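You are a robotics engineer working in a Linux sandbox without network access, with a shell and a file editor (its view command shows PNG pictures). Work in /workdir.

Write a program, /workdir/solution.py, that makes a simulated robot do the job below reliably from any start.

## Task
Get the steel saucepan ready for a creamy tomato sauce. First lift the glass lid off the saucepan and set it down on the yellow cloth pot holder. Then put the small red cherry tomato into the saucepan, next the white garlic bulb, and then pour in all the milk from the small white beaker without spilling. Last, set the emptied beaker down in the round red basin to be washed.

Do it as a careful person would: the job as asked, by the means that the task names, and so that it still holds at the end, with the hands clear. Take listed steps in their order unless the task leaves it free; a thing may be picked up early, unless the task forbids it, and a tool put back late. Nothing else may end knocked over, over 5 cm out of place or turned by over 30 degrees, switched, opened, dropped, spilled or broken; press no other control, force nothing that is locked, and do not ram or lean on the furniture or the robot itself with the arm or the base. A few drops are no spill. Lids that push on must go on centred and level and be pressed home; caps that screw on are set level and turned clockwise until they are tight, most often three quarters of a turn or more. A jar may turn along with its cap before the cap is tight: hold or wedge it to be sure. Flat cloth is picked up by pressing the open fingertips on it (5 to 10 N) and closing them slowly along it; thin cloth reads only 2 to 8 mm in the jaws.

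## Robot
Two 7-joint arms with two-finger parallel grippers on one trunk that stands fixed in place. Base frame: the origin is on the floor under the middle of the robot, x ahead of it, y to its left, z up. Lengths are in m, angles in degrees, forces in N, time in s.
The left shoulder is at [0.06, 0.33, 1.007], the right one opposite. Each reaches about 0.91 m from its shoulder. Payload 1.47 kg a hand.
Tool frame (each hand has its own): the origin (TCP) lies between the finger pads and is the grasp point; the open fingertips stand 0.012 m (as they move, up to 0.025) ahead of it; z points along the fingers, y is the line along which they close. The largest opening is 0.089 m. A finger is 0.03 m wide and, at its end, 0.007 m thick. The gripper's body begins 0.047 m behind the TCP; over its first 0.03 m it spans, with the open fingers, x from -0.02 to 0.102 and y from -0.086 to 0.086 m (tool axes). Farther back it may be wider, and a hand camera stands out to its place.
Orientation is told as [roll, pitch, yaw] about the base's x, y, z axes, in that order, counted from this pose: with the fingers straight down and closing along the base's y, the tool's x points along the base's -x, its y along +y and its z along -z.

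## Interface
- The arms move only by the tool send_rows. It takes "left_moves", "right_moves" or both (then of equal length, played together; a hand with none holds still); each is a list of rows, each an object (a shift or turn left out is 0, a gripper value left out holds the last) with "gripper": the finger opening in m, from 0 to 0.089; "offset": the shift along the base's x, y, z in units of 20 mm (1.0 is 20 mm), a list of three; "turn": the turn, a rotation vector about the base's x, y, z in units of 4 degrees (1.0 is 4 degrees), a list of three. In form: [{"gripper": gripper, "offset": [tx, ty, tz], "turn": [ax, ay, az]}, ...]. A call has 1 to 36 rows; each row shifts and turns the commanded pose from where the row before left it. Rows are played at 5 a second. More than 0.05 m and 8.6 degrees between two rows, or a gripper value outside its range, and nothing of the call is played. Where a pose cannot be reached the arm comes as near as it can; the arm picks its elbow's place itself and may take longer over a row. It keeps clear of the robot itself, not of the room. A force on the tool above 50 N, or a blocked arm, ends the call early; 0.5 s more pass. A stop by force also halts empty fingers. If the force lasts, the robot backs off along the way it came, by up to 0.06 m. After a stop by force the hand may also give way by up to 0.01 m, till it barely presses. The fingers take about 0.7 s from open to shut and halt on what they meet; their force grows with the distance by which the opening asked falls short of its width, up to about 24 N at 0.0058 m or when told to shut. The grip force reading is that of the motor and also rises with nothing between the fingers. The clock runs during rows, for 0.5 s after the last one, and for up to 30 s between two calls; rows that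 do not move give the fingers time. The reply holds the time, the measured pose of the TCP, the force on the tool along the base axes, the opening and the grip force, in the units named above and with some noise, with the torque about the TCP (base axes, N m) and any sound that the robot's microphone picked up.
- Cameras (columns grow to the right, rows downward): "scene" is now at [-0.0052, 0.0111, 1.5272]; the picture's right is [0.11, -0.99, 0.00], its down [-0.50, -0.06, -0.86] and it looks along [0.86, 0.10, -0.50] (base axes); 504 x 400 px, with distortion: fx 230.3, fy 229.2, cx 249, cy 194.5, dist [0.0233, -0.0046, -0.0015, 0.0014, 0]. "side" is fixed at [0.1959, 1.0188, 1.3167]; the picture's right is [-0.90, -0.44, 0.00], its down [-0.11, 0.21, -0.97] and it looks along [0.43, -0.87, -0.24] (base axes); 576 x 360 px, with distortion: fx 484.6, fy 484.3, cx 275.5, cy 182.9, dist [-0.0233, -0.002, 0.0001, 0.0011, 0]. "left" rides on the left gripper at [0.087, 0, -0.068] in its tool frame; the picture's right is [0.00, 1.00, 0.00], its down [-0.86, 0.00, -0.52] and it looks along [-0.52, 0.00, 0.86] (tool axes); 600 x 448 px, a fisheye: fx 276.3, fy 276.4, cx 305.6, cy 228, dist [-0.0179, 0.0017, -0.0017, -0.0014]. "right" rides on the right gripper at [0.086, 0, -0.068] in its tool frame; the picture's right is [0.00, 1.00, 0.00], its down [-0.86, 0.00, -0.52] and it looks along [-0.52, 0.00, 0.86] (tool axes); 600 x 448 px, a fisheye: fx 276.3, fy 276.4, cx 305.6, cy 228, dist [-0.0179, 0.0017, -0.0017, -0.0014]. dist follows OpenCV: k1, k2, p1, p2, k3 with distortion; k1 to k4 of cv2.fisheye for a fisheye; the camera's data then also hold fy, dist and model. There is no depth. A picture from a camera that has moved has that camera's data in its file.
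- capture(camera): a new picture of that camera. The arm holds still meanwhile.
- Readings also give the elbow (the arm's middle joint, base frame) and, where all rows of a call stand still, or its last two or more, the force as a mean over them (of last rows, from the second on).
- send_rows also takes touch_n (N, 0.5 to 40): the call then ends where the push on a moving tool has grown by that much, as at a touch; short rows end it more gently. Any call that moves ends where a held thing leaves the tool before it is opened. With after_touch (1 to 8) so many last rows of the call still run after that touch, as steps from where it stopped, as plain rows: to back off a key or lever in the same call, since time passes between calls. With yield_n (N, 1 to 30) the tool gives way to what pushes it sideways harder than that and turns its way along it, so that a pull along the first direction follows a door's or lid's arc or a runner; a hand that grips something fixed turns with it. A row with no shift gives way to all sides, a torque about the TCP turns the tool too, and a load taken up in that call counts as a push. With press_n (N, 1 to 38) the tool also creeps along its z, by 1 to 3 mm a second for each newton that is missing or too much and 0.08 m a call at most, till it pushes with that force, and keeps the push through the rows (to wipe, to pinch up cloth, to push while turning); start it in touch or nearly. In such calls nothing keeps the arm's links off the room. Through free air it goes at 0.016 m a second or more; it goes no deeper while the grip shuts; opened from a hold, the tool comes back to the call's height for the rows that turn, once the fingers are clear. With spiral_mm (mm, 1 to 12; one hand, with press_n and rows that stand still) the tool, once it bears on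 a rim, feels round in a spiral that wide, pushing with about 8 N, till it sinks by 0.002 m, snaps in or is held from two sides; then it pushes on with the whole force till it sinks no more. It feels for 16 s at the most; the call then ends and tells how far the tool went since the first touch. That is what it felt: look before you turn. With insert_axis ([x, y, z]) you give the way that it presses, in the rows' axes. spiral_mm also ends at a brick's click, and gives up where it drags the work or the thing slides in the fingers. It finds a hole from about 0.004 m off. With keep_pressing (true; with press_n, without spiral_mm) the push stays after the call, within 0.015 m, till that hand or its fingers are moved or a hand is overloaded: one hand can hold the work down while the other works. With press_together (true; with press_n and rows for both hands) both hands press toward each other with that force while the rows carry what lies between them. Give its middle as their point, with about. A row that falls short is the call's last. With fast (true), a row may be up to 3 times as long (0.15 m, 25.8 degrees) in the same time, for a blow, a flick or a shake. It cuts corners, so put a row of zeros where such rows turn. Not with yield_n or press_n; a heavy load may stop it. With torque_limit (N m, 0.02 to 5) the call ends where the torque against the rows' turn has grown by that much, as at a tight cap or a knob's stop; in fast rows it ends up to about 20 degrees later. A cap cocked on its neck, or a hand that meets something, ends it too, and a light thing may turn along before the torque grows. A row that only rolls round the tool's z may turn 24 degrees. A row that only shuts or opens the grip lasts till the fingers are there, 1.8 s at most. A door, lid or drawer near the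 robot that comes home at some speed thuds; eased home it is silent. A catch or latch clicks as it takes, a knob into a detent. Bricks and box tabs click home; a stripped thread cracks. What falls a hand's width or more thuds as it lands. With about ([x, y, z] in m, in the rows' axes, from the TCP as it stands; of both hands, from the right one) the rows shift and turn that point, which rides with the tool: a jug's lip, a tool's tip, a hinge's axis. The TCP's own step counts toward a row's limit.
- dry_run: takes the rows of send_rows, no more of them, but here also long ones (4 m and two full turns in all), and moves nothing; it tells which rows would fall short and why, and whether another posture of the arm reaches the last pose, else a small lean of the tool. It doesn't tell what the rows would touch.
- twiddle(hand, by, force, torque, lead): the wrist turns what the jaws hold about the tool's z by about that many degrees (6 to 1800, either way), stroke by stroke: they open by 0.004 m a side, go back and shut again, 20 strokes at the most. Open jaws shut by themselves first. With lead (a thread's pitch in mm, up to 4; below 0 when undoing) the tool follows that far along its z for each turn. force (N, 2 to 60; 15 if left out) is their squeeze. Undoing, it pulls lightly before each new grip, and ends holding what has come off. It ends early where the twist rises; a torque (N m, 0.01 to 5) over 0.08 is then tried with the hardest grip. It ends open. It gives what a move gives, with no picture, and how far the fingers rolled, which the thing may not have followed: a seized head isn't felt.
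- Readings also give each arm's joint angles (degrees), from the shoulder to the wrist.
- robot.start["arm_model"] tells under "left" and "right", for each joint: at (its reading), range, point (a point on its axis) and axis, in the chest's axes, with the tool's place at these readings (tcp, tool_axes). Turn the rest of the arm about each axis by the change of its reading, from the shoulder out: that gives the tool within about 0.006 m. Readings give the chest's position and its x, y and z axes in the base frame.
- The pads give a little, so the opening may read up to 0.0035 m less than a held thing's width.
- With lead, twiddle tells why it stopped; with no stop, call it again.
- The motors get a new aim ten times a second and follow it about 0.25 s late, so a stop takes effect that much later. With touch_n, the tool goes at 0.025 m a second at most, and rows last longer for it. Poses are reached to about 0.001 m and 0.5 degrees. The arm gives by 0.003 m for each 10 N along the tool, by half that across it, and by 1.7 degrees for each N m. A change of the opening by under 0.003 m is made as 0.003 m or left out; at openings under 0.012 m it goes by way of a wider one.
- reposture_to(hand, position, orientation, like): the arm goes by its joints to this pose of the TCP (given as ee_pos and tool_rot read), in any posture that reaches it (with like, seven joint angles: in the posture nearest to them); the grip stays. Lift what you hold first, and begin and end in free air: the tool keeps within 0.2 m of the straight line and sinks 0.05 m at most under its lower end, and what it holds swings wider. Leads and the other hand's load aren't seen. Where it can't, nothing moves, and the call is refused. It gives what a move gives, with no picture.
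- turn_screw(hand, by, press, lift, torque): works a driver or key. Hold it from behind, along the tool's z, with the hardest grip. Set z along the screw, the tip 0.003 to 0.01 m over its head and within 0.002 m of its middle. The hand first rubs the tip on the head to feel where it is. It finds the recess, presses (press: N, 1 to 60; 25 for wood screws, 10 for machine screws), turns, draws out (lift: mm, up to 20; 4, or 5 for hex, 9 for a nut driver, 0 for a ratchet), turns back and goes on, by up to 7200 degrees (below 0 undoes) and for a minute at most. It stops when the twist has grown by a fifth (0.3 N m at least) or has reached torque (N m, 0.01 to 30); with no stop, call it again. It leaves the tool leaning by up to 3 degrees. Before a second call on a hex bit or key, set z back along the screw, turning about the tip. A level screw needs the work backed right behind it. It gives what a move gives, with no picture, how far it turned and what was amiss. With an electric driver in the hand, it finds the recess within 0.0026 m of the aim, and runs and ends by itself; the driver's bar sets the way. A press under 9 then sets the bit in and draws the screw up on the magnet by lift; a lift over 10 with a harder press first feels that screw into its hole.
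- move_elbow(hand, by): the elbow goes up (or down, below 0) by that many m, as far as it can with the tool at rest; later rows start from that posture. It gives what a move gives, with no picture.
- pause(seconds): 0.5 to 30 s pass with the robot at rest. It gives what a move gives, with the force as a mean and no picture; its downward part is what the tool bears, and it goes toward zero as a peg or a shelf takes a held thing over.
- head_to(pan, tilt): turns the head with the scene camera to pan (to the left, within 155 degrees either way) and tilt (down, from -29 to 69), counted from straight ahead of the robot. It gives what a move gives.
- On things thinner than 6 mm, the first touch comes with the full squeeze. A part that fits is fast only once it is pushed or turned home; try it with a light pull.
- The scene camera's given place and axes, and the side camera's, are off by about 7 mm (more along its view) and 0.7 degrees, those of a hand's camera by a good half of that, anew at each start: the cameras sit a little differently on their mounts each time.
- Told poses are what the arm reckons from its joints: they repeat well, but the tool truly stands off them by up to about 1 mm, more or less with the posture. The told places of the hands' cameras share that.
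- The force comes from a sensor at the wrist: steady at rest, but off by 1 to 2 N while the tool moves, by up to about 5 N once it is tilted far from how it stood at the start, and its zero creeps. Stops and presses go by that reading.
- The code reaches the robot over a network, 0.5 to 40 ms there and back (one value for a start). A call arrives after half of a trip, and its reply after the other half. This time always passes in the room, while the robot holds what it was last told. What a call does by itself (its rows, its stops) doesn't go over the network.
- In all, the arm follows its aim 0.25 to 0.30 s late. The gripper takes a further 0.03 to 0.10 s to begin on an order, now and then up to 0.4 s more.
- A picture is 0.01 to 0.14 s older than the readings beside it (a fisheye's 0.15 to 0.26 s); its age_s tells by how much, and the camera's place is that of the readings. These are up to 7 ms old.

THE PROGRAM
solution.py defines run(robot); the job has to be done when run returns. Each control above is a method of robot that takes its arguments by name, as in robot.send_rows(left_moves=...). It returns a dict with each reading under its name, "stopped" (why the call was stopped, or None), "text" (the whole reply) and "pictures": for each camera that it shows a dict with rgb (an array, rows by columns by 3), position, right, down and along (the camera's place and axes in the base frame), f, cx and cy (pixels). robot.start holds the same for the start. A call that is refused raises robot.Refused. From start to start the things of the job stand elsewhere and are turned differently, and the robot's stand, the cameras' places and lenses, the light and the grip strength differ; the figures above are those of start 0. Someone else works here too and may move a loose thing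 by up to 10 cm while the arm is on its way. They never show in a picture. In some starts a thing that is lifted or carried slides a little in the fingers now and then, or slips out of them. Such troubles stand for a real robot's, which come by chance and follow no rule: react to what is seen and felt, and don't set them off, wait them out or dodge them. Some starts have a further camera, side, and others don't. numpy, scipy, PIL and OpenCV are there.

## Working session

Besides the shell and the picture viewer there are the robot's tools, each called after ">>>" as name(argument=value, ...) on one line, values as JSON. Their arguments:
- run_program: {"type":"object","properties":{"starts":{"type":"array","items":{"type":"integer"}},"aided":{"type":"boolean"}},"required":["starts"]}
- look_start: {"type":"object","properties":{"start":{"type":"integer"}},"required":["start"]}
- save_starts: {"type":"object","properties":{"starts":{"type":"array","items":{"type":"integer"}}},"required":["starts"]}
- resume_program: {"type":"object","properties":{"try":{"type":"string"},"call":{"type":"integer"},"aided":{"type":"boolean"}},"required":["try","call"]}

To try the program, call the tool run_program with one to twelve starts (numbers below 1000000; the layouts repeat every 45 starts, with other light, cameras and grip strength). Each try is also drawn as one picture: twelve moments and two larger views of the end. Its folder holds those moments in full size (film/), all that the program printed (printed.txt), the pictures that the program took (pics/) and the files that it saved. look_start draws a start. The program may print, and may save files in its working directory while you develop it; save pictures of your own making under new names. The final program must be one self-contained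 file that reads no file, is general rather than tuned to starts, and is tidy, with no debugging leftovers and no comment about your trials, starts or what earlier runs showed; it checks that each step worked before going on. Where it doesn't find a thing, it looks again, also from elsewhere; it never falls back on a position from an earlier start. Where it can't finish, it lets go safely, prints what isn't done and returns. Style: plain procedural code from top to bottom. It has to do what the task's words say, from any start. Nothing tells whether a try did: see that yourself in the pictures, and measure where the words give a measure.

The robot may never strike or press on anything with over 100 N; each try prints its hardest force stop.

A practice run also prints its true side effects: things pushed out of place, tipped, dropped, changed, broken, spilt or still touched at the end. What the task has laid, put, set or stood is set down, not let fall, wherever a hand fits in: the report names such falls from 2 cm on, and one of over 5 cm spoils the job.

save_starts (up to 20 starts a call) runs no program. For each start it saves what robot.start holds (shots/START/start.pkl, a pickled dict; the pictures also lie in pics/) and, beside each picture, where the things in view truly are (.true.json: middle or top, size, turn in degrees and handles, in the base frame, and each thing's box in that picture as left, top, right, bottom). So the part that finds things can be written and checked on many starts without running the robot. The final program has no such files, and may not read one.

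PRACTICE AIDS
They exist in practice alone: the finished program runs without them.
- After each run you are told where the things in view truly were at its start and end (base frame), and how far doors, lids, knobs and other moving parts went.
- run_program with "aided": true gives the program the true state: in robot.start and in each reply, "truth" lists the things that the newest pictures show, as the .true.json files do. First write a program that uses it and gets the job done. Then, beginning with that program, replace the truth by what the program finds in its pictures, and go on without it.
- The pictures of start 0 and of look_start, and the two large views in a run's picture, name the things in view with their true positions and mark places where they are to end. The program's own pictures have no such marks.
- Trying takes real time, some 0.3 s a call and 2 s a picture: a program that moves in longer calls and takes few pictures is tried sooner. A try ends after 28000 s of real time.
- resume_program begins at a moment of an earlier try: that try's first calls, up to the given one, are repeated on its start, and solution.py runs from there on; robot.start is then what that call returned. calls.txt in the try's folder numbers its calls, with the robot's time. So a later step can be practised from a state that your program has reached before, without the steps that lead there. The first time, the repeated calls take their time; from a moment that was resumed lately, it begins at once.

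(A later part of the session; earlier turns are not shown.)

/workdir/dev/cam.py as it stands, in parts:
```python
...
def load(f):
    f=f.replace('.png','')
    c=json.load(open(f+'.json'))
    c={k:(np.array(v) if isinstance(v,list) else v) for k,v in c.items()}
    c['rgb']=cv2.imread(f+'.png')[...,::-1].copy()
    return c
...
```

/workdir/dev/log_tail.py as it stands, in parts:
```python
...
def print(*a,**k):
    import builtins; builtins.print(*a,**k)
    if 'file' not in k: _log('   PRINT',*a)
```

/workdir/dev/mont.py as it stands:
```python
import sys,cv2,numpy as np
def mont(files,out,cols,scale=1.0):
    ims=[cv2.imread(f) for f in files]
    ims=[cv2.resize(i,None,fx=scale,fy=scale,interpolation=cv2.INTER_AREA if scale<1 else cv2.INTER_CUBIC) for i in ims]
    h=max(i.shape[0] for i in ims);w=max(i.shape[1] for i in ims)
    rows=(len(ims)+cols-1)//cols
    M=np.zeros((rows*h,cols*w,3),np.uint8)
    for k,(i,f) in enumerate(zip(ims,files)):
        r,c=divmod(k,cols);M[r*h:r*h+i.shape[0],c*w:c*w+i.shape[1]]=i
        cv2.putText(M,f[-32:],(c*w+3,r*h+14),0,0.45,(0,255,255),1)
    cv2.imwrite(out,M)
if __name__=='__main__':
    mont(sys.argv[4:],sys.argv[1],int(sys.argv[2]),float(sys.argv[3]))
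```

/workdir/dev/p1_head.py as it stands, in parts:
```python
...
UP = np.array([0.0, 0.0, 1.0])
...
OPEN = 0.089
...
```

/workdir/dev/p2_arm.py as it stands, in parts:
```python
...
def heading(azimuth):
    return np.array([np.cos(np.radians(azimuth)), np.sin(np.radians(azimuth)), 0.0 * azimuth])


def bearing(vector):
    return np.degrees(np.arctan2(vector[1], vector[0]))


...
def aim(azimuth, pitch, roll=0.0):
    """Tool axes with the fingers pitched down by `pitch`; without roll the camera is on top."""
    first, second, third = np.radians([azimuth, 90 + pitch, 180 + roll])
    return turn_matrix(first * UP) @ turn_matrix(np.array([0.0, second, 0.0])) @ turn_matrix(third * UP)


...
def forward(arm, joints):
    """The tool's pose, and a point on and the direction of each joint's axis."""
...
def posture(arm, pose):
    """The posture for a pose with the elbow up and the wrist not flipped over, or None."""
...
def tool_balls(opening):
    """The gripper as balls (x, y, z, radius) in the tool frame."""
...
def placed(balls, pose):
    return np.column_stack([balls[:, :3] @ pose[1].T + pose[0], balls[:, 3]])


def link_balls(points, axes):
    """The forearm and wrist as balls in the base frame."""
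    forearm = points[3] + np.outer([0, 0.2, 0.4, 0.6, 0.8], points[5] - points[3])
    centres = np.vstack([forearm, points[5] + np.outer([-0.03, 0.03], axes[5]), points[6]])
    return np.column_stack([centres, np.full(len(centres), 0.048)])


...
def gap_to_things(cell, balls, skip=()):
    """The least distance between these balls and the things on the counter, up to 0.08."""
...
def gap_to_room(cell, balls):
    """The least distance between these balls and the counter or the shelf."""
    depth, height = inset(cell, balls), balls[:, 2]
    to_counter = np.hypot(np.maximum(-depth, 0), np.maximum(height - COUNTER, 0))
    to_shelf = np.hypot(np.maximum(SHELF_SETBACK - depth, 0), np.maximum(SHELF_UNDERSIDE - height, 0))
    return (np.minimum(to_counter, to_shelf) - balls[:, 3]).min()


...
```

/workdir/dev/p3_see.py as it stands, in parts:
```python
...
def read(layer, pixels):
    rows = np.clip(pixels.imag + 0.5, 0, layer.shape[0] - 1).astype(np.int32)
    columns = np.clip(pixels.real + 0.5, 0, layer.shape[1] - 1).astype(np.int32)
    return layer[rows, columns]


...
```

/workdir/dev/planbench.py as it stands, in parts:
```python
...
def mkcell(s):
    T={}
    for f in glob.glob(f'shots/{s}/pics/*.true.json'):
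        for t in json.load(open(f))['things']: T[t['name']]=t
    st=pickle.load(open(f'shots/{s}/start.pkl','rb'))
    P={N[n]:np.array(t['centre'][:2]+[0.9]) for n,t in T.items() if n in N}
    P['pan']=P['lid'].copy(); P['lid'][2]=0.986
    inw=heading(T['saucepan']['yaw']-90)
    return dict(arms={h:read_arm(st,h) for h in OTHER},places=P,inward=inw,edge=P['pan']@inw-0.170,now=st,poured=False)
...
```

```bash
cd /workdir && python3 dev/mont.py /tmp/m.png 3 0.9 runs/015_start57/pics/{132,144,147,152,156,165}_left.png; cat dev/slides.py; python3 dev/slides.py runs/013_* runs/014_* runs/015_* 2>&1 | cut -c1-200
```

```text
import json,sys,glob,numpy as np
from scipy.spatial.transform import Rotation as R
FD=np.diag([-1.,1,-1])
for d in sys.argv[1:]:
    T=json.load(open(d+'/truths.json')); ref={}; o=[]
    for k,v in T.items():
        h=v['camera']
        if h not in('left','right'): continue
        n=v['now']; p=np.array(n[h+'_ee_pos']); A=R.from_euler('xyz',n[h+'_tool_rot'],degrees=True).as_matrix()@FD
        for t in v['truth']:
            nm=t['name'].split()[-1]
            if nm not in('lid','tomato','bulb','jug') or 'bread' in t['name']: continue
            c=np.array(t['centre'])
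            if np.linalg.norm(c-p)<0.08:
                loc=(c-p)@A
                if n[h+'_grip_force']<1: ref[nm]=loc
                elif nm in ref: o.append('%s@%s %s t%s w%.1f g%.0f'%(nm,k,np.round((A@(loc-ref[nm]))*1000).astype(int),t.get('tilt'),n[h+'_width']*1e3,n[h+'_grip_force']))
    print(d.split('/')[1],' | '.join(o))
013_start14 lid@36 [ 1 -2 -8] t8 w39.9 g28 | tomato@62 [-1 -2  0] t21 w27.9 g4 | bulb@84 [-3 -2  2] t9 w54.4 g26 | jug@105 [ 0  1 -1] t0 w72.5 g28 | jug@107 [ 0  0 -1] t1 w72.5 g27 | jug@118 [1 1 3] t
013_start4 lid@24 [1 1 0] t1 w40.3 g28 | tomato@76 [-5 -1 -5] t28 w28.1 g4 | bulb@98 [-4  0 -1] t8 w55.9 g28 | jug@120 [0 0 0] t0 w73.7 g28 | jug@122 [ 1 -1  0] t3 w73.0 g26 | jug@133 [ 2 -4  1] t4 w7
013_start41 lid@31 [-1  0 -2] t1 w40.9 g28 | tomato@58 [-1 -1  0] t14 w28.3 g4 | bulb@80 [0 0 0] t1 w54.3 g28 | jug@104 [ 0 -1 -1] t0 w72.4 g28 | jug@106 [ 0 -1 -1] t0 w72.4 g28 | jug@117 [ 0 -1  2] t
013_start70 lid@30 [ 0  0 -1] t1 w40.3 g28 | tomato@79 [1 1 1] t28 w28.1 g3 | bulb@101 [-3  1  1] t4 w56.0 g27 | jug@125 [-1 -1 -1] t0 w73.3 g28 | jug@127 [-1 -1 -1] t0 w73.3 g28 | jug@159 [-1  0 -2] 
013_start72 
013_start84 lid@31 [-1 -1 -6] t1 w40.7 g28 | tomato@79 [-1 -1 -1] t21 w28.1 g3 | bulb@101 [-4  1 -1] t1 w57.3 g27 | jug@126 [1 0 0] t0 w73.3 g28 | jug@128 [ 1  1 -1] t1 w73.3 g28 | jug@139 [4 2 0] t2 
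014_start47 lid@31 [ 2 -1  0] t0 w40.7 g23 | tomato@81 [-5  1 -2] t21 w27.1 g5 | bulb@103 [-4  0  3] t15 w54.1 g22 | jug@127 [0 0 0] t0 w71.5 g22 | jug@129 [ 0 -1  0] t0 w71.5 g23 | jug@148 [0 0 5] t5
014_start48 lid@28 [-1  1 -1] t1 w40.6 g28
014_start50 lid@33 [ 2 -1 -5] t0 w40.7 g27 | tomato@60 [ 0 -3 -2] t28 w27.7 g3 | bulb@82 [-7 -3  1] t7 w55.9 g27 | jug@107 [-1  1  0] t0 w73.3 g27 | jug@109 [-2  2  0] t1 w73.3 g26 | jug@120 [1 4 2] t
014_start52 lid@31 [0 1 1] t0 w40.9 g28 | tomato@81 [ 1 -1 -1] t22 w28.1 g4 | bulb@103 [-2  2  0] t7 w56.0 g27 | jug@128 [ 0  0 -1] t0 w73.1 g27 | jug@130 [ 0  1 -2] t0 w73.1 g28 | jug@141 [ 0  2 -2] 
014_start63 lid@35 [-2  1 -3] t1 w40.9 g28 | tomato@84 [-1  1 -2] t28 w28.1 g4 | bulb@106 [ 1  2 -1] t7 w54.4 g28 | jug@128 [ 1 -1 -2] t0 w72.7 g27 | jug@130 [ 1  0 -2] t1 w72.7 g27 | jug@141 [ 1 -1 -
014_start67 lid@50 [ 0 -1  0] t1 w40.9 g24 | tomato@78 [-4  0 -2] t14 w28.4 g3 | bulb@129 [-1  2  0] t7 w58.1 g24 | jug@154 [-2  0  0] t0 w72.9 g24 | jug@156 [-1  0  0] t0 w72.9 g24 | jug@167 [-1  1 -
014_start72 lid@44 [ 0 -1  0] t0 w41.0 g28 | tomato@68 [1 0 0] t28 w28.5 g4 | bulb@91 [-2  1 -2] t7 w54.2 g28 | jug@128 [1 1 0] t0 w73.7 g28 | jug@130 [ 1  1 -1] t0 w73.7 g28 | jug@141 [ 2  1 -1] t0 w
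014_start74 lid@31 [0 1 0] t0 w40.8 g23 | tomato@81 [ 0  1 -2] t21 w28.3 g5 | bulb@132 [-2  0 -1] t7 w54.0 g22 | jug@157 [ -4  -6 -15] t9 w73.2 g23 | jug@159 [ -4  -6 -14] t9 w73.2 g24 | jug@170 [ -5 
014_start78 lid@33 [1 2 0] t0 w40.3 g28 | tomato@82 [-4  2 -1] t22 w28.1 g5 | bulb@104 [ 0  2 -1] t14 w55.7 g28 | jug@128 [ 0 -1 -1] t0 w71.9 g27 | jug@130 [ 0 -1  0] t0 w71.9 g28 | jug@141 [ 0 -1  0]
014_start81 lid@28 [ 0 -1  1] t0 w40.9 g28 | tomato@57 [-1 -1  0] t22 w27.9 g3 | bulb@79 [-5  1  0] t14 w54.9 g28 | jug@101 [1 1 1] t0 w71.6 g28 | jug@103 [1 1 1] t0 w71.6 g28 | jug@114 [1 0 1] t0 w71
014_start86 lid@31 [0 0 0] t0 w40.8 g28 | tomato@58 [-1 -1  0] t14 w28.4 g5 | bulb@80 [ 1 -3  1] t4 w55.2 g28 | jug@104 [ 0  0 -2] t0 w72.0 g28 | jug@106 [ 0  0 -1] t0 w72.0 g28 | jug@117 [ 0 -1 -1] t
014_start89 lid@39 [0 0 0] t1 w40.6 g28 | tomato@63 [-1 -2 -2] t27 w28.2 g4 | bulb@85 [ 0 -1  0] t8 w54.4 g27 | jug@106 [-1 -1 -1] t0 w71.7 g28 | jug@108 [-1 -2 -1] t0 w71.7 g28 | jug@119 [-2 -2 -2] t
015_start45 lid@28 [-2  1  2] t0 w40.5 g28 | lid@30 [-2  1  2] t0 w40.5 g28 | tomato@81 [ 0 -1  0] t21 w28.4 g4 | tomato@83 [-1  0 -1] t21 w28.4 g4 | bulb@105 [0 1 0] t1 w57.6 g27 | bulb@132 [-3  1  0
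015_start46 lid@37 [1 1 0] t0 w40.3 g28 | tomato@88 [-5  0 -3] t28 w28.4 g4 | tomato@115 [-4  1 -2] t21 w28.4 g4 | bulb@137 [-2  0  1] t21 w54.4 g27 | bulb@139 [-2  0  1] t21 w54.4 g28 | jug@161 [2 0 
015_start48 lid@32 [ 0  1 -1] t0 w40.3 g28 | tomato@88 [ 1  0 -2] t15 w27.5 g4 | bulb@110 [-2  0 -1] t5 w57.0 g28 | bulb@112 [-3  0 -1] t7 w57.0 g28 | jug@134 [1 1 0] t0 w73.3 g28 | jug@136 [-1  1 -1]
015_start49 lid@30 [-1  0  1] t1 w40.7 g28 | tomato@89 [-3 -1 -2] t28 w28.0 g5 | bulb@115 [-13   0  -1] t1 w56.4 g28 | jug@137 [ 0 -1  0] t0 w73.2 g29 | jug@139 [1 0 0] t0 w73.2 g28 | jug@150 [ 1 -1  
015_start53 lid@33 [0 0 0] t0 w40.3 g28 | tomato@60 [ 1  1 -1] t14 w28.2 g4 | tomato@87 [ 0 -1  0] t14 w28.2 g3 | bulb@113 [-1  0 -1] t14 w54.4 g28 | jug@135 [-1 -1  0] t0 w73.0 g28 | jug@137 [-1  0 -
015_start54 lid@35 [-1  1  1] t0 w40.8 g28 | tomato@67 [-4  0 -1] t15 w27.3 g3 | bulb@89 [-6  2 -1] t1 w57.2 g28 | bulb@116 [-1  0  1] t21 w57.2 g28 | jug@138 [-1  0 -1] t0 w72.1 g28 | jug@140 [-2  0 
015_start55 lid@32 [-1  0  0] t0 w40.9 g26 | tomato@94 [-2  2 -3] t23 w28.1 g4 | bulb@116 [ 1 -1  0] t7 w54.5 g26 | bulb@143 [-4  2  0] t1 w54.5 g26 | jug@169 [-1  0 -1] t0 w73.7 g26 | jug@171 [ 0  0 
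015_start56 lid@31 [0 0 0] t0 w40.6 g28 | lid@33 [-1  0  0] t1 w40.6 g27 | tomato@59 [-5  0 -2] t21 w28.1 g4 | tomato@61 [-5  0 -2] t21 w28.1 g4 | bulb@111 [-2  0  0] t7 w55.8 g28 | bulb@113 [-2 -1  0
015_start57 lid@33 [-2  1  0] t1 w40.3 g27 | lid@35 [-3  2 -3] t3 w40.3 g27 | tomato@66 [-2  1  0] t14 w28.1 g4 | bulb@92 [-4  0 -1] t13 w55.4 g27 | jug@135 [ 0  1 -1] t0 w72.7 g28 | jug@137 [2 0 0] t
015_start59 lid@41 [0 0 0] t1 w40.7 g27 | tomato@68 [-3 -1 -1] t22 w28.0 g4 | bulb@90 [ 0 -2  1] t7 w54.7 g28 | bulb@92 [ 1 -2  0] t7 w54.7 g28 | jug@113 [ -2  -5 -14] t8 w73.2 g28 | jug@115 [ -1  -6 
015_start60 lid@32 [0 0 2] t0 w40.3 g28 | tomato@87 [-3  1 -3] t21 w28.4 g5 | bulb@113 [-2 -1 -1] t14 w56.9 g28 | jug@135 [ 0  0 -3] t0 w72.7 g28 | jug@137 [ 0  0 -2] t0 w72.7 g28 | jug@164 [0 2 1] t0
015_start86 lid@30 [-2  0  1] t0 w40.8 g27 | lid@32 [-1 -1  0] t0 w40.8 g27 | tomato@64 [ 0 -1 -1] t14 w28.4 g5 | bulb@90 [-2  1 -3] t9 w55.2 g28 | jug@112 [0 0 0] t0 w71.6 g28 | jug@114 [1 0 0] t0 w7
```

View /tmp/m.png

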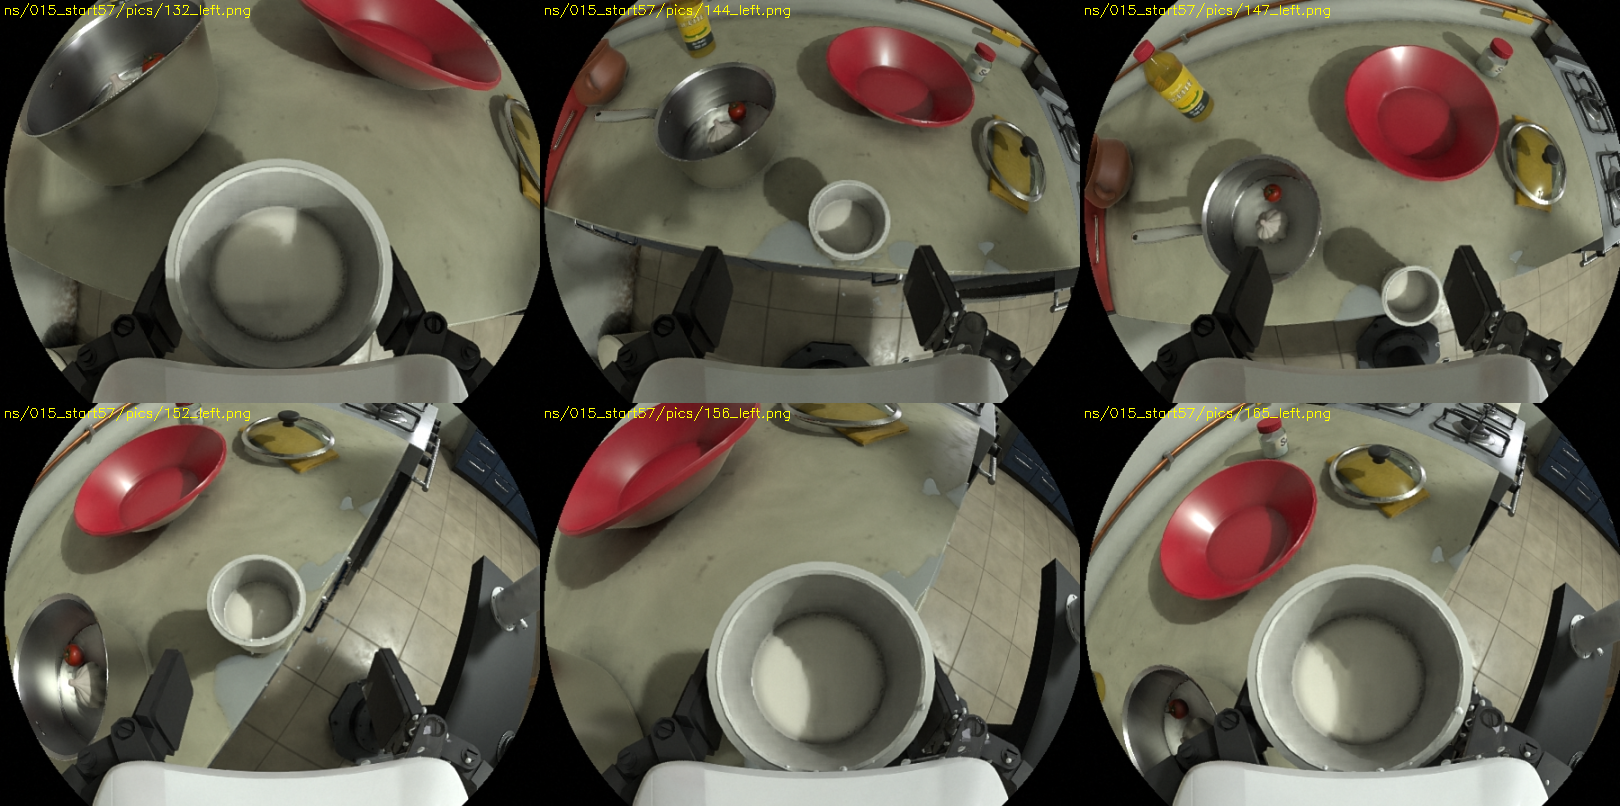

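```bash
cd /workdir; ls shots/*/pics/*side.png | head -30 | tr '\n' ' '; python3 - <<'E'
import json,glob,cv2,numpy as np
ims=[]
for f in sorted(glob.glob('/workdir/shots/*/pics/*side.true.json')):
    for t in json.load(open(f))['things']:
        if 'milk' in t['name'] and 'box' in t:
            l,tp,r,b=t['box']; im=cv2.imread(f.replace('.true.json','.png'))
            cx,cy=int((l+r)/2),int((tp+b)/2)
            c=im[max(cy-32,0):cy+32,max(cx-32,0):cx+32]
            if c.shape[:2]==(64,64): ims.append((b-tp,cv2.resize(c,None,fx=6,fy=6,interpolation=cv2.INTER_CUBIC)))
ims.sort(key=lambda p:-p[0]); print(len(ims),[p[0] for p in ims])
cv2.imwrite('/tmp/m.png',np.hstack([p[1] for p in ims[:4]]))
E
```

```text
shots/0/pics/000_side.png shots/1/pics/000_side.png shots/10/pics/000_side.png shots/11/pics/000_side.png shots/12/pics/000_side.png shots/13/pics/000_side.png shots/14/pics/000_side.png shots/15/pics/000_side.png shots/16/pics/000_side.png shots/17/pics/000_side.png shots/18/pics/000_side.png shots/19/pics/000_side.png shots/2/pics/000_side.png shots/20/pics/000_side.png shots/21/pics/000_side.png shots/22/pics/000_side.png shots/23/pics/000_side.png shots/24/pics/000_side.png shots/25/pics/000_side.png shots/26/pics/000_side.png shots/27/pics/000_side.png shots/28/pics/000_side.png shots/29/pics/000_side.png shots/3/pics/000_side.png shots/30/pics/000_side.png shots/31/pics/000_side.png shots/32/pics/000_side.png shots/33/pics/000_side.png shots/34/pics/000_side.png shots/35/pics/000_side.png 45 [57, 56, 55, 54, 54, 54, 54, 53, 52, 52, 52, 52, 51, 51, 50, 49, 49, 49, 48, 48, 48, 48, 48, 46, 46, 46, 46, 46, 45, 45, 45, 45, 44, 40, 40, 39, 39, 39, 38, 38, 38, 38, 36, 35, 30]
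```

View /tmp/m.png

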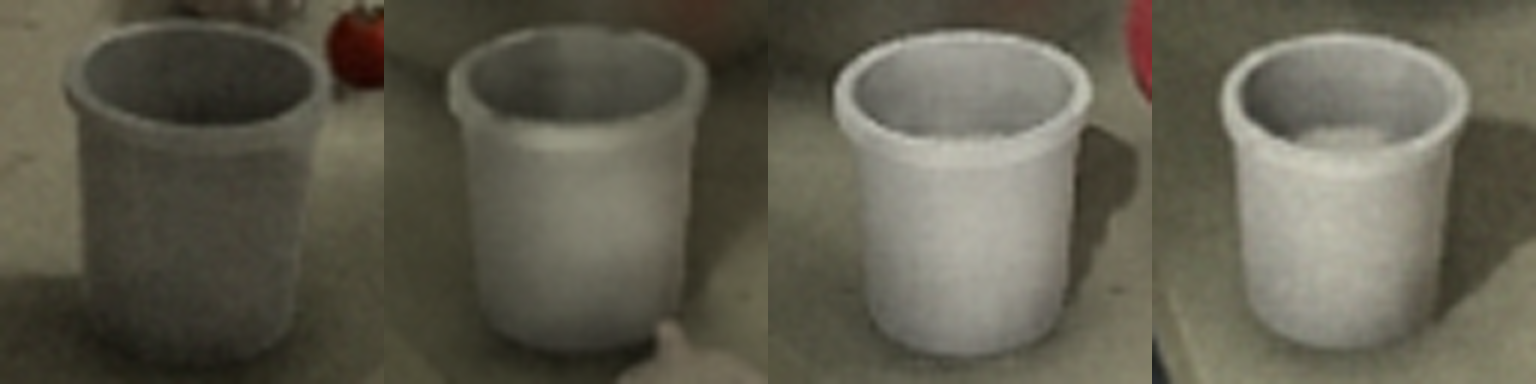

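```bash
cd /workdir && cat > solution.py <<'E'
def run(robot):
    for k in range(9):
        r=robot.send_rows(left_moves=[{"gripper":0.08}]*2+[{"gripper":0.0}]+[{}]*4)
        print(r['left_ee_pos'],r['left_width'],r['left_grip_force'],r['left_force'])
        robot.send_rows(left_moves=[{"gripper":0.089}]+[{}]*2+[{"offset":[0,0,0.25]}]+[{}])
E
```

```text
(no output)
```

>>> resume_program(try="015_start57", call=108, aided=true)

```text
start 57: the program ran to its end; ended at 275 s after 18 calls; force stops 0; side effects: none; picture: runs/016_start57/film.png
truly, at the start (base frame, m): saucepan lid middle [0.68, 0.27, 1.015], turned 0.0 degrees; yellow pot holder middle [0.719, -0.255, 0.905], its own corners [[0.797, -0.332, 0.903], [0.797, -0.331, 0.909], [0.612, -0.259, 0.909], [0.611, -0.263, 0.903]], 58% lying open; cherry tomato middle [0.582, -0.186, 0.914], turned -85.0 degrees; saucepan middle [0.68, 0.353, 0.949], turned 90.0 degrees; garlic bulb middle [0.61, -0.094, 0.926], turned 161.0 degrees; milk jug middle [0.544, 0.116, 0.943], turned 118.0 degrees; enamel basin middle [0.827, -0.004, 0.936], turned 95.0 degrees
truly, at the end (base frame, m): saucepan lid middle [0.718, -0.252, 0.939], turned -8.0 degrees; yellow pot holder middle [0.719, -0.255, 0.905], its own corners [[0.798, -0.332, 0.903], [0.797, -0.331, 0.909], [0.612, -0.259, 0.909], [0.611, -0.263, 0.903]], 58% lying open; cherry tomato middle [0.729, 0.265, 0.919], turned -46.0 degrees; saucepan middle [0.68, 0.353, 0.949], turned 90.0 degrees; garlic bulb middle [0.674, 0.27, 0.931], turned -168.0 degrees; milk jug middle [0.545, 0.116, 0.943], turned 118.0 degrees; enamel basin middle [0.827, -0.004, 0.936], turned 95.0 degrees; cooker back left knob middle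 [0.45, -0.686, 0.833], turned to 0.0 degrees (shut 0.0, open 160.0); cooker front left knob middle [0.45, -0.57, 0.833], turned to 0.0 degrees (shut 0.0, open 160.0)
truly, parts that move: microwave start button slides from 0 (shut) to 2 (open) mm: -0 at the start, -0 to -0 on the way, -0 at the end; cooker front left knob turns from 0 (shut) to 160 (open) degrees: 0 at the start, 0 to 0 on the way, 0 at the end; cooker back left knob turns from 0 (shut) to 160 (open) degrees: 0 at the start, 0 to 0 on the way, 0 at the end; microwave stop button slides from 0 (shut) to 2 (open) mm: -0 at the start, -0 to -0 on the way, -0 at the end; bread bin lid turns from 0 (shut) to 78 (open) degrees: -0 at the start, -0 to -0 on the way, -0 at the end; cooker back right knob turns from 0 (shut) to 160 (open) degrees: 0 at the start, 0 to 0 on the way, 0 at the end; cooker gas cock turns from 0 (shut) to 90 (open) degrees: 90 at the start, 90 to 90 on the way, 90 at the end; cooker front right knob turns from 0 (shut) to 160 (open) degrees: 0 at the start, 0 to 0 on the way, 0 at the end
[0.5375, 0.1158, 0.9586] 0.0727 27.7 [0.2, 0.8, 0.3]
[0.5372, 0.1158, 0.9637] 0.0734 27.7 [0.2, 1.0, 0.2]
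[0.5371, 0.1158, 0.9691] 0.0745 28.3 [0.1, 0.6, 0.1]
[0.5372, 0.1161, 0.9737] 0.0749 27.6 [-0.3, 0.7, 0.2]
[0.5372, 0.116, 0.9791] 0.0749 28.0 [0.1, 0.5, 0.1]
[0.5372, 0.116, 0.9833] 0.0749 27.6 [0.0, 0.9, 0.3]
[0.5371, 0.116, 0.9888] 0.0749 28.3 [-0.1, 0.6, 0.3]
[0.5368, 0.1159, 0.9936] 0.0749 28.3 [0.0, 0.5, 0.2]
[0.5375, 0.1155, 0.9989] 0.0745 27.3 [-0.6, 0.5, 0.3]
```

```bash
cd /workdir && grep -n -B9 -A14 "cannot be brought" runs/015_start86/log.txt | cut -c1-250; grep FAKE runs/015_start86/log.txt; echo; grep -n -B8 -A10 "no free way" runs/015_start55/log.txt | cut -c1-250; grep FAKE runs/015_start55/log.txt
```

```text
155-115 pause l 0 {} t 287.1 [0.6397, 0.2736, 1.1056] [0.3, 51.0, -159.1] w 0.0716 28.2 F [0.6, -0.9, -2.2] [0.1, -0.04, 0.07] q [13, -6, -3, 120, -52, 30, 69]  
156-116 send_r l 7 {} t 289.1 [0.7114, 0.2611, 1.0847] [-12.0, 50.2, -175.1] w 0.0716 27.6 F [0.6, -0.6, -2.3] [0.07, -0.04, 0.04] q [12, 8, -3, 106, -53, 29, 60]  
157-117 send_r l 36 {} t 296.9 [0.7336, 0.2681, 1.0795] [-56.8, 11.0, 117.5] w 0.0716 27.4 F [0.9, -0.4, -1.6] [0.03, -0.01, 0.05] q [10, 12, -2, 104, -68, 26, 6]  
158-118 send_r l 36 {} t 304.7 [0.7428, 0.2371, 1.0707] [-50.7, -47.0, 79.8] w 0.0716 26.4 F [0.9, -0.5, -0.8] [0.07, -0.08, 0.06] q [14, 14, -1, 103, -85, 29, -44]  ['heard: thud']
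159-119 send_r l 18 {} t 308.9 [0.7429, 0.2333, 1.0753] [-47.0, -51.7, 74.3] w 0.0716 26.6 F [0.8, -0.5, -0.7] [0.05, -0.06, 0.04] q [14, 14, -1, 102, -86, 30, -49]  
160-120 send_r l 36 {} t 316.7 [0.7146, 0.2659, 1.084] [-22.8, 48.2, 171.0] w 0.0716 25.8 F [0.8, -0.6, -0.9] [0.09, -0.04, 0.05] q [12, 8, -3, 106, -55, 28, 52]  
161-121 send_r l 2 {} t 317.7 [0.7114, 0.2624, 1.0848] [-14.3, 49.8, -178.0] w 0.0716 26.4 F [1.0, -0.3, -0.8] [0.05, -0.01, 0.02] q [12, 8, -3, 106, -53, 29, 58]  
162-122 send_r l 7 {} t 319.6 [0.6392, 0.2735, 1.1058] [0.4, 50.9, -159.1] w 0.0716 26.7 F [1.0, -0.6, -0.4] [0.06, 0.02, 0.06] q [13, -7, -2, 120, -52, 30, 68]  
163-123 pause l 0 {} t 321.2 [0.6395, 0.2733, 1.106] [0.4, 50.9, -159.1] w 0.0716 26.1 F [1.0, -0.7, -0.5] [0.08, 0.02, 0.07] q [13, -6, -2, 120, -52, 30, 68]  
164:   PRINT Trying again: the beaker cannot be brought to the basin.
165-124 send_r l 23 {} t 326.6 [0.5344, 0.0027, 1.1064] [0.3, 51.1, 179.5] w 0.0716 26.0 F [1.0, -0.4, -0.9] [0.04, -0.03, 0.0] q [26, -6, 16, 118, -53, 38, 76]  
166-125 send_r l 6 {} t 328.4 [0.5982, 0.0035, 1.1058] [0.1, 51.0, 178.9] w 0.0716 25.8 F [0.9, -0.5, -0.6] [0.04, -0.01, 0.01] q [23, 3, 14, 108, -53, 36, 72]  
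167-126 send_r l 14 {'touch_n': 5} t 334.6 [0.5968, 0.0024, 0.9696] [0.1, 51.0, 178.9] w 0.0716 25.9 F [1.0, -0.8, -0.3] [0.07, 0.03, 0.04] q [25, 12, 11, 115, -79, 28, 99]  
168-127 send_r l 20 {'touch_n': 3} t 337.2 [0.5968, 0.0016, 0.9579] [0.1, 51.0, 178.9] w 0.0716 26.6 F [1.3, -0.6, 0.0] [0.06, -0.03, 0.0] q [25, 14, 11, 115, -81, 28, 102] stopped in row 10 (left hand): the force on the tool changed by as much as wa
169-128 send_r l 4 {} t 338.8 [0.5967, 0.0016, 0.9577] [0.1, 51.0, 178.9] w 0.0888 0.0 F [1.1, -0.6, -0.4] [0.06, 0.0, 0.02] q [25, 14, 11, 115, -81, 28, 102]  
170-129 send_r l 5 {} t 340.4 [0.5572, 0.0033, 0.9899] [0.1, 51.0, 178.9] w 0.0888 0.1 F [0.9, -0.5, -0.1] [0.04, 0.0, 0.01] q [26, 5, 12, 122, -75, 30, 98]  
171-130 send_r l 5 {} t 342.0 [0.5587, 0.002, 1.0598] [0.1, 51.0, 178.8] w 0.0888 0.0 F [1.2, -0.7, -0.4] [0.05, 0.0, 0.04] q [26, 0, 13, 118, -61, 33, 83]  
172-131 capture left
173-   look left [] cam 0.89 beaker 0.93[0.605, 0.0, 0.9] | tomato 0.87[0.733, 0.231, 0.903]
174-132 repost l 0 {} t 344.3 [0.623, 0.0824, 1.1229] [-3.4, 43.6, 177.1] w 0.0888 0.1 F [0.8, -0.4, -0.3] [0.04, 0.0, 0.02] q [20, 1, 8, 107, -35, 38, 48]  
175-133 repost l 0 {} t 345.8 [0.6608, 0.1519, 1.1898] [0.1, 40.0, 172.0] w 0.0888 0.0 F [1.2, -0.6, -0.3] [0.06, 0.07, 0.01] q [14, 2, 4, 96, -10, 44, 15]  
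176-134 send_r l 3 {} t 346.9 [0.6609, 0.1515, 1.1896] [0.0, 40.0, 172.0] w 0.0888 0.0 F [1.2, -0.7, -0.2] [0.07, 0.08, 0.01] q [14, 2, 4, 96, -10, 44, 15]  
177-135 capture left
178-   look left ['basin', 'pan'] cam 0.89 basin 0.92[0.86, -0.065, 0.9] | pan 1.05[0.733, 0.218, 0.9] | beaker 0.55[0.605, 0.0, 0.9] | tomato 1.13[0.732, 0.224, 0.903] | garlic 0.73[0.73, 0.263, 0.903]
   FAKE cloth [ 0.047 -0.072  0.   ]
   FAKE tomato [ 0.004 -0.045  0.   ]
   FAKE garlic [ 0.048 -0.04   0.   ]
   FAKE basin [ 0.078 -0.004  0.   ]

187-145 send_r l 11 {'touch_n': 5} t 327.4 [0.6818, 0.221, 0.9468] [-0.3, -0.3, 170.1] w 0.0545 26.0 F [-0.5, 0.1, -0.3] [-0.02, -0.08, 0.01] q [19, 34, -13, 73, 7, 73, -4]  
188-146 send_r l 20 {'touch_n': 3} t 329.9 [0.6825, 0.221, 0.9368] [-0.3, -0.3, 170.1] w 0.0545 26.1 F [-0.3, 0.3, 1.2] [-0.04, -0.05, 0.02] q [19, 35, -13, 74, 7, 72, -4] stopped in row 10 (left hand): the force on the tool changed by as much as was
189-147 send_r l 3 {} t 331.3 [0.6825, 0.221, 0.9368] [-0.3, -0.2, 170.1] w 0.0653 0.2 F [-0.3, 0.2, 0.4] [-0.02, -0.04, 0.01] q [19, 35, -13, 74, 7, 72, -4]  
190-148 send_r l 7 {} t 333.3 [0.6821, 0.2215, 1.0598] [-0.3, -0.3, 170.2] w 0.0653 0.1 F [-0.6, 0.1, -0.1] [0.0, -0.08, 0.01] q [16, 38, -12, 49, 7, 94, -3]  
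191-149 capture left
192-   look left [] cam 0.89 pan 1.01[0.681, 0.222, 0.9] | tomato 1.07[0.727, 0.214, 0.903] | garlic 1.10[0.677, 0.222, 0.903]
193-   FAKE basin [ 0.051 -0.041  0.   ]
194-   plan ('beaker', 'basin', []) (('right', 39, -1), None) edge 0.511 az 1.1
195:   PRINT Trying again: the left arm has no free way.
196-150 capture right
197-   look right [] cam 0.83 
198-151 repost l 0 {} t 345.0 [0.638, 0.0949, 1.1294] [-4.2, 18.6, 169.3] w 0.0653 0.1 F [-0.6, -0.3, 0.5] [0.05, -0.05, 0.02] q [29, 17, -5, 75, -7, 72, 16]  
199-152 repost l 0 {} t 347.1 [0.5127, -0.0398, 1.19] [0.1, 40.1, 160.8] w 0.0653 0.1 F [-0.5, -0.6, -0.4] [0.07, -0.08, 0.09] q [41, -5, 3, 102, -21, 48, 34]  
200-153 send_r l 4 {} t 349.3 [0.5128, -0.0397, 1.1901] [0.1, 40.1, 160.8] w 0.0887 0.1 F [-0.5, -0.5, -0.3] [0.06, -0.08, 0.07] q [41, -5, 3, 102, -21, 48, 34]  
201-154 capture left
202-   look left ['beaker'] cam 0.89 basin 0.97[0.797, -0.024, 0.9] | pan 1.02[0.681, 0.222, 0.9] | lid 1.09[0.718, -0.296, 0.91] | cloth 1.45[0.719, -0.303, 0.9] | beaker 1.09[0.565, 0.011, 0.9] | tomato 1.11[0.727, 0.214, 0.903] | garlic 0.58[0.677
203-   plan ('beaker', 'basin', [('right', 39, -1)]) (('left', 39, 1), None) edge 0.511 az 1.1
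204-155 repost l 0 {} t 361.4 [0.4885, 0.0328, 1.0601] [0.2, 50.8, 178.0] w 0.0887 0.0 F [-0.6, 0.0, -0.3] [0.0, -0.09, 0.0] q [29, -14, 12, 133, -58, 32, 82]  
205-156 send_r l 3 {} t 362.5 [0.4888, 0.0326, 1.0603] [0.2, 50.7, 178.0] w 0.0887 0.0 F [-0.6, 0.1, 0.1] [0.0, -0.05, -0.01] q [29, -14, 12, 133, -57, 32, 82]  
   FAKE lid [-0.077 -0.034  0.   ]
   FAKE tomato [0.036 0.068 0.   ]
   FAKE pan [0.072 0.002 0.   ]
   FAKE basin [ 0.051 -0.041  0.   ]
```

```bash
cd /workdir && grep -c "heard" runs/01[345]*/log.txt | grep -v ":0"; grep -h "heard" runs/01[345]*/log.txt | cut -c1-60,150-260 | head -20; cat > /tmp/t.py <<'E'
import sys; sys.argv=['x']; src=open('dev/planbench.py').read().split("if __name__")[0]; exec(src)
c=mkcell(10); hand='left'; arm=c['arms'][hand]
c['places']['lid']=np.array([.718,-.296,.91]); c['places']['garlic']=np.array([.677,.222,.903]); c['places']['tomato']=np.array([.727,.214,.903]); c['places']['basin']=np.array([.848,-.065,.9])
start=np.radians([16, 38, -12, 49, 7, 94, -3])
az=bearing(c['inward'])+65; end=posture(arm,(arm['points'][0]+.34*heading(az)+.17*UP,aim(az,70)))
for lift in 0,.1,.2:
  r=np.array([0,lift,0,0,0,0,0]); way=[start,start-r,end-r,end] if lift else [start,end]
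  for a,b in zip(way,way[1:]):
    o=[]
    for sh in np.linspace(0,1,25)[:12]:
        pose,pts,ax=forward(arm,a+sh*(b-a)); e=np.vstack([placed(tool_balls(OPEN),pose),link_balls(pts,ax)])
        o.append('%.0f/%.0f'%(1e3*gap_to_room(c,e),1e3*gap_to_things(c,e)))
    print(lift,' '.join(o))
E
python3 /tmp/t.py
```

```text
runs/013_start14/log.txt:1
runs/014_start50/log.txt:1
runs/015_start86/log.txt:1
111 send_r l 36 {} t 257.5 [0.354, 0.6207, 1.0699] [-50.7, -, 57, -45]  ['heard: thud']
113 send_r r 36 {} t 252.6 [0.6739, 0.2381, 1.0693] [-51.2, 5, 66]  ['heard: thud']
118 send_r l 36 {} t 304.7 [0.7428, 0.2371, 1.0707] [-50.7, 5, 29, -44]  ['heard: thud']
0 48/57 34/61 22/80 14/80 12/80 20/80 35/80 55/80 78/80 101/80 126/80 151/80
0.1 48/57 46/59 43/61 40/64 38/66 35/68 33/71 30/73 28/75 25/78 23/80 20/80
0.1 -2/80 -4/80 3/80 16/80 31/80 48/80 67/80 87/80 97/80 100/80 110/80 125/80
0.1 400/80 399/80 397/80 396/80 395/80 394/80 393/80 392/80 390/80 389/80 388/80 387/80
0.2 48/57 43/61 38/66 33/71 28/75 23/80 18/80 14/80 10/80 6/80 3/80 -0/80
0.2 17/80 25/80 35/80 46/80 55/80 54/80 51/80 54/80 66/80 84/80 106/80 131/80
0.2 428/80 426/80 424/80 421/80 419/80 417/80 414/80 412/80 409/80 407/80 405/80 402/80
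```

```bash
cd /workdir && for r in 013_start14 014_start50 015_start86; do ls runs/$r/pics/*.png | tail -5 | tr '\n' ' '; echo; done; python3 dev/mont.py /tmp/m.png 3 0.9 $(ls runs/015_start86/pics/*.png | tail -7 | head -2) $(ls runs/013_start14/pics/*.png | tail -2) $(ls runs/014_start50/pics/*.png | tail -2)
```

```text
runs/013_start14/pics/122_left.png runs/013_start14/pics/131_left.png runs/013_start14/pics/134_left.png runs/013_start14/pics/147_left.png runs/013_start14/pics/155_left.png 
runs/014_start50/pics/124_right.png runs/014_start50/pics/133_right.png runs/014_start50/pics/135_right.png runs/014_start50/pics/148_right.png runs/014_start50/pics/156_right.png 
runs/015_start86/pics/185_right.png runs/015_start86/pics/187_right.png runs/015_start86/pics/196_right.png runs/015_start86/pics/198_right.png runs/015_start86/pics/206_right.png 
```

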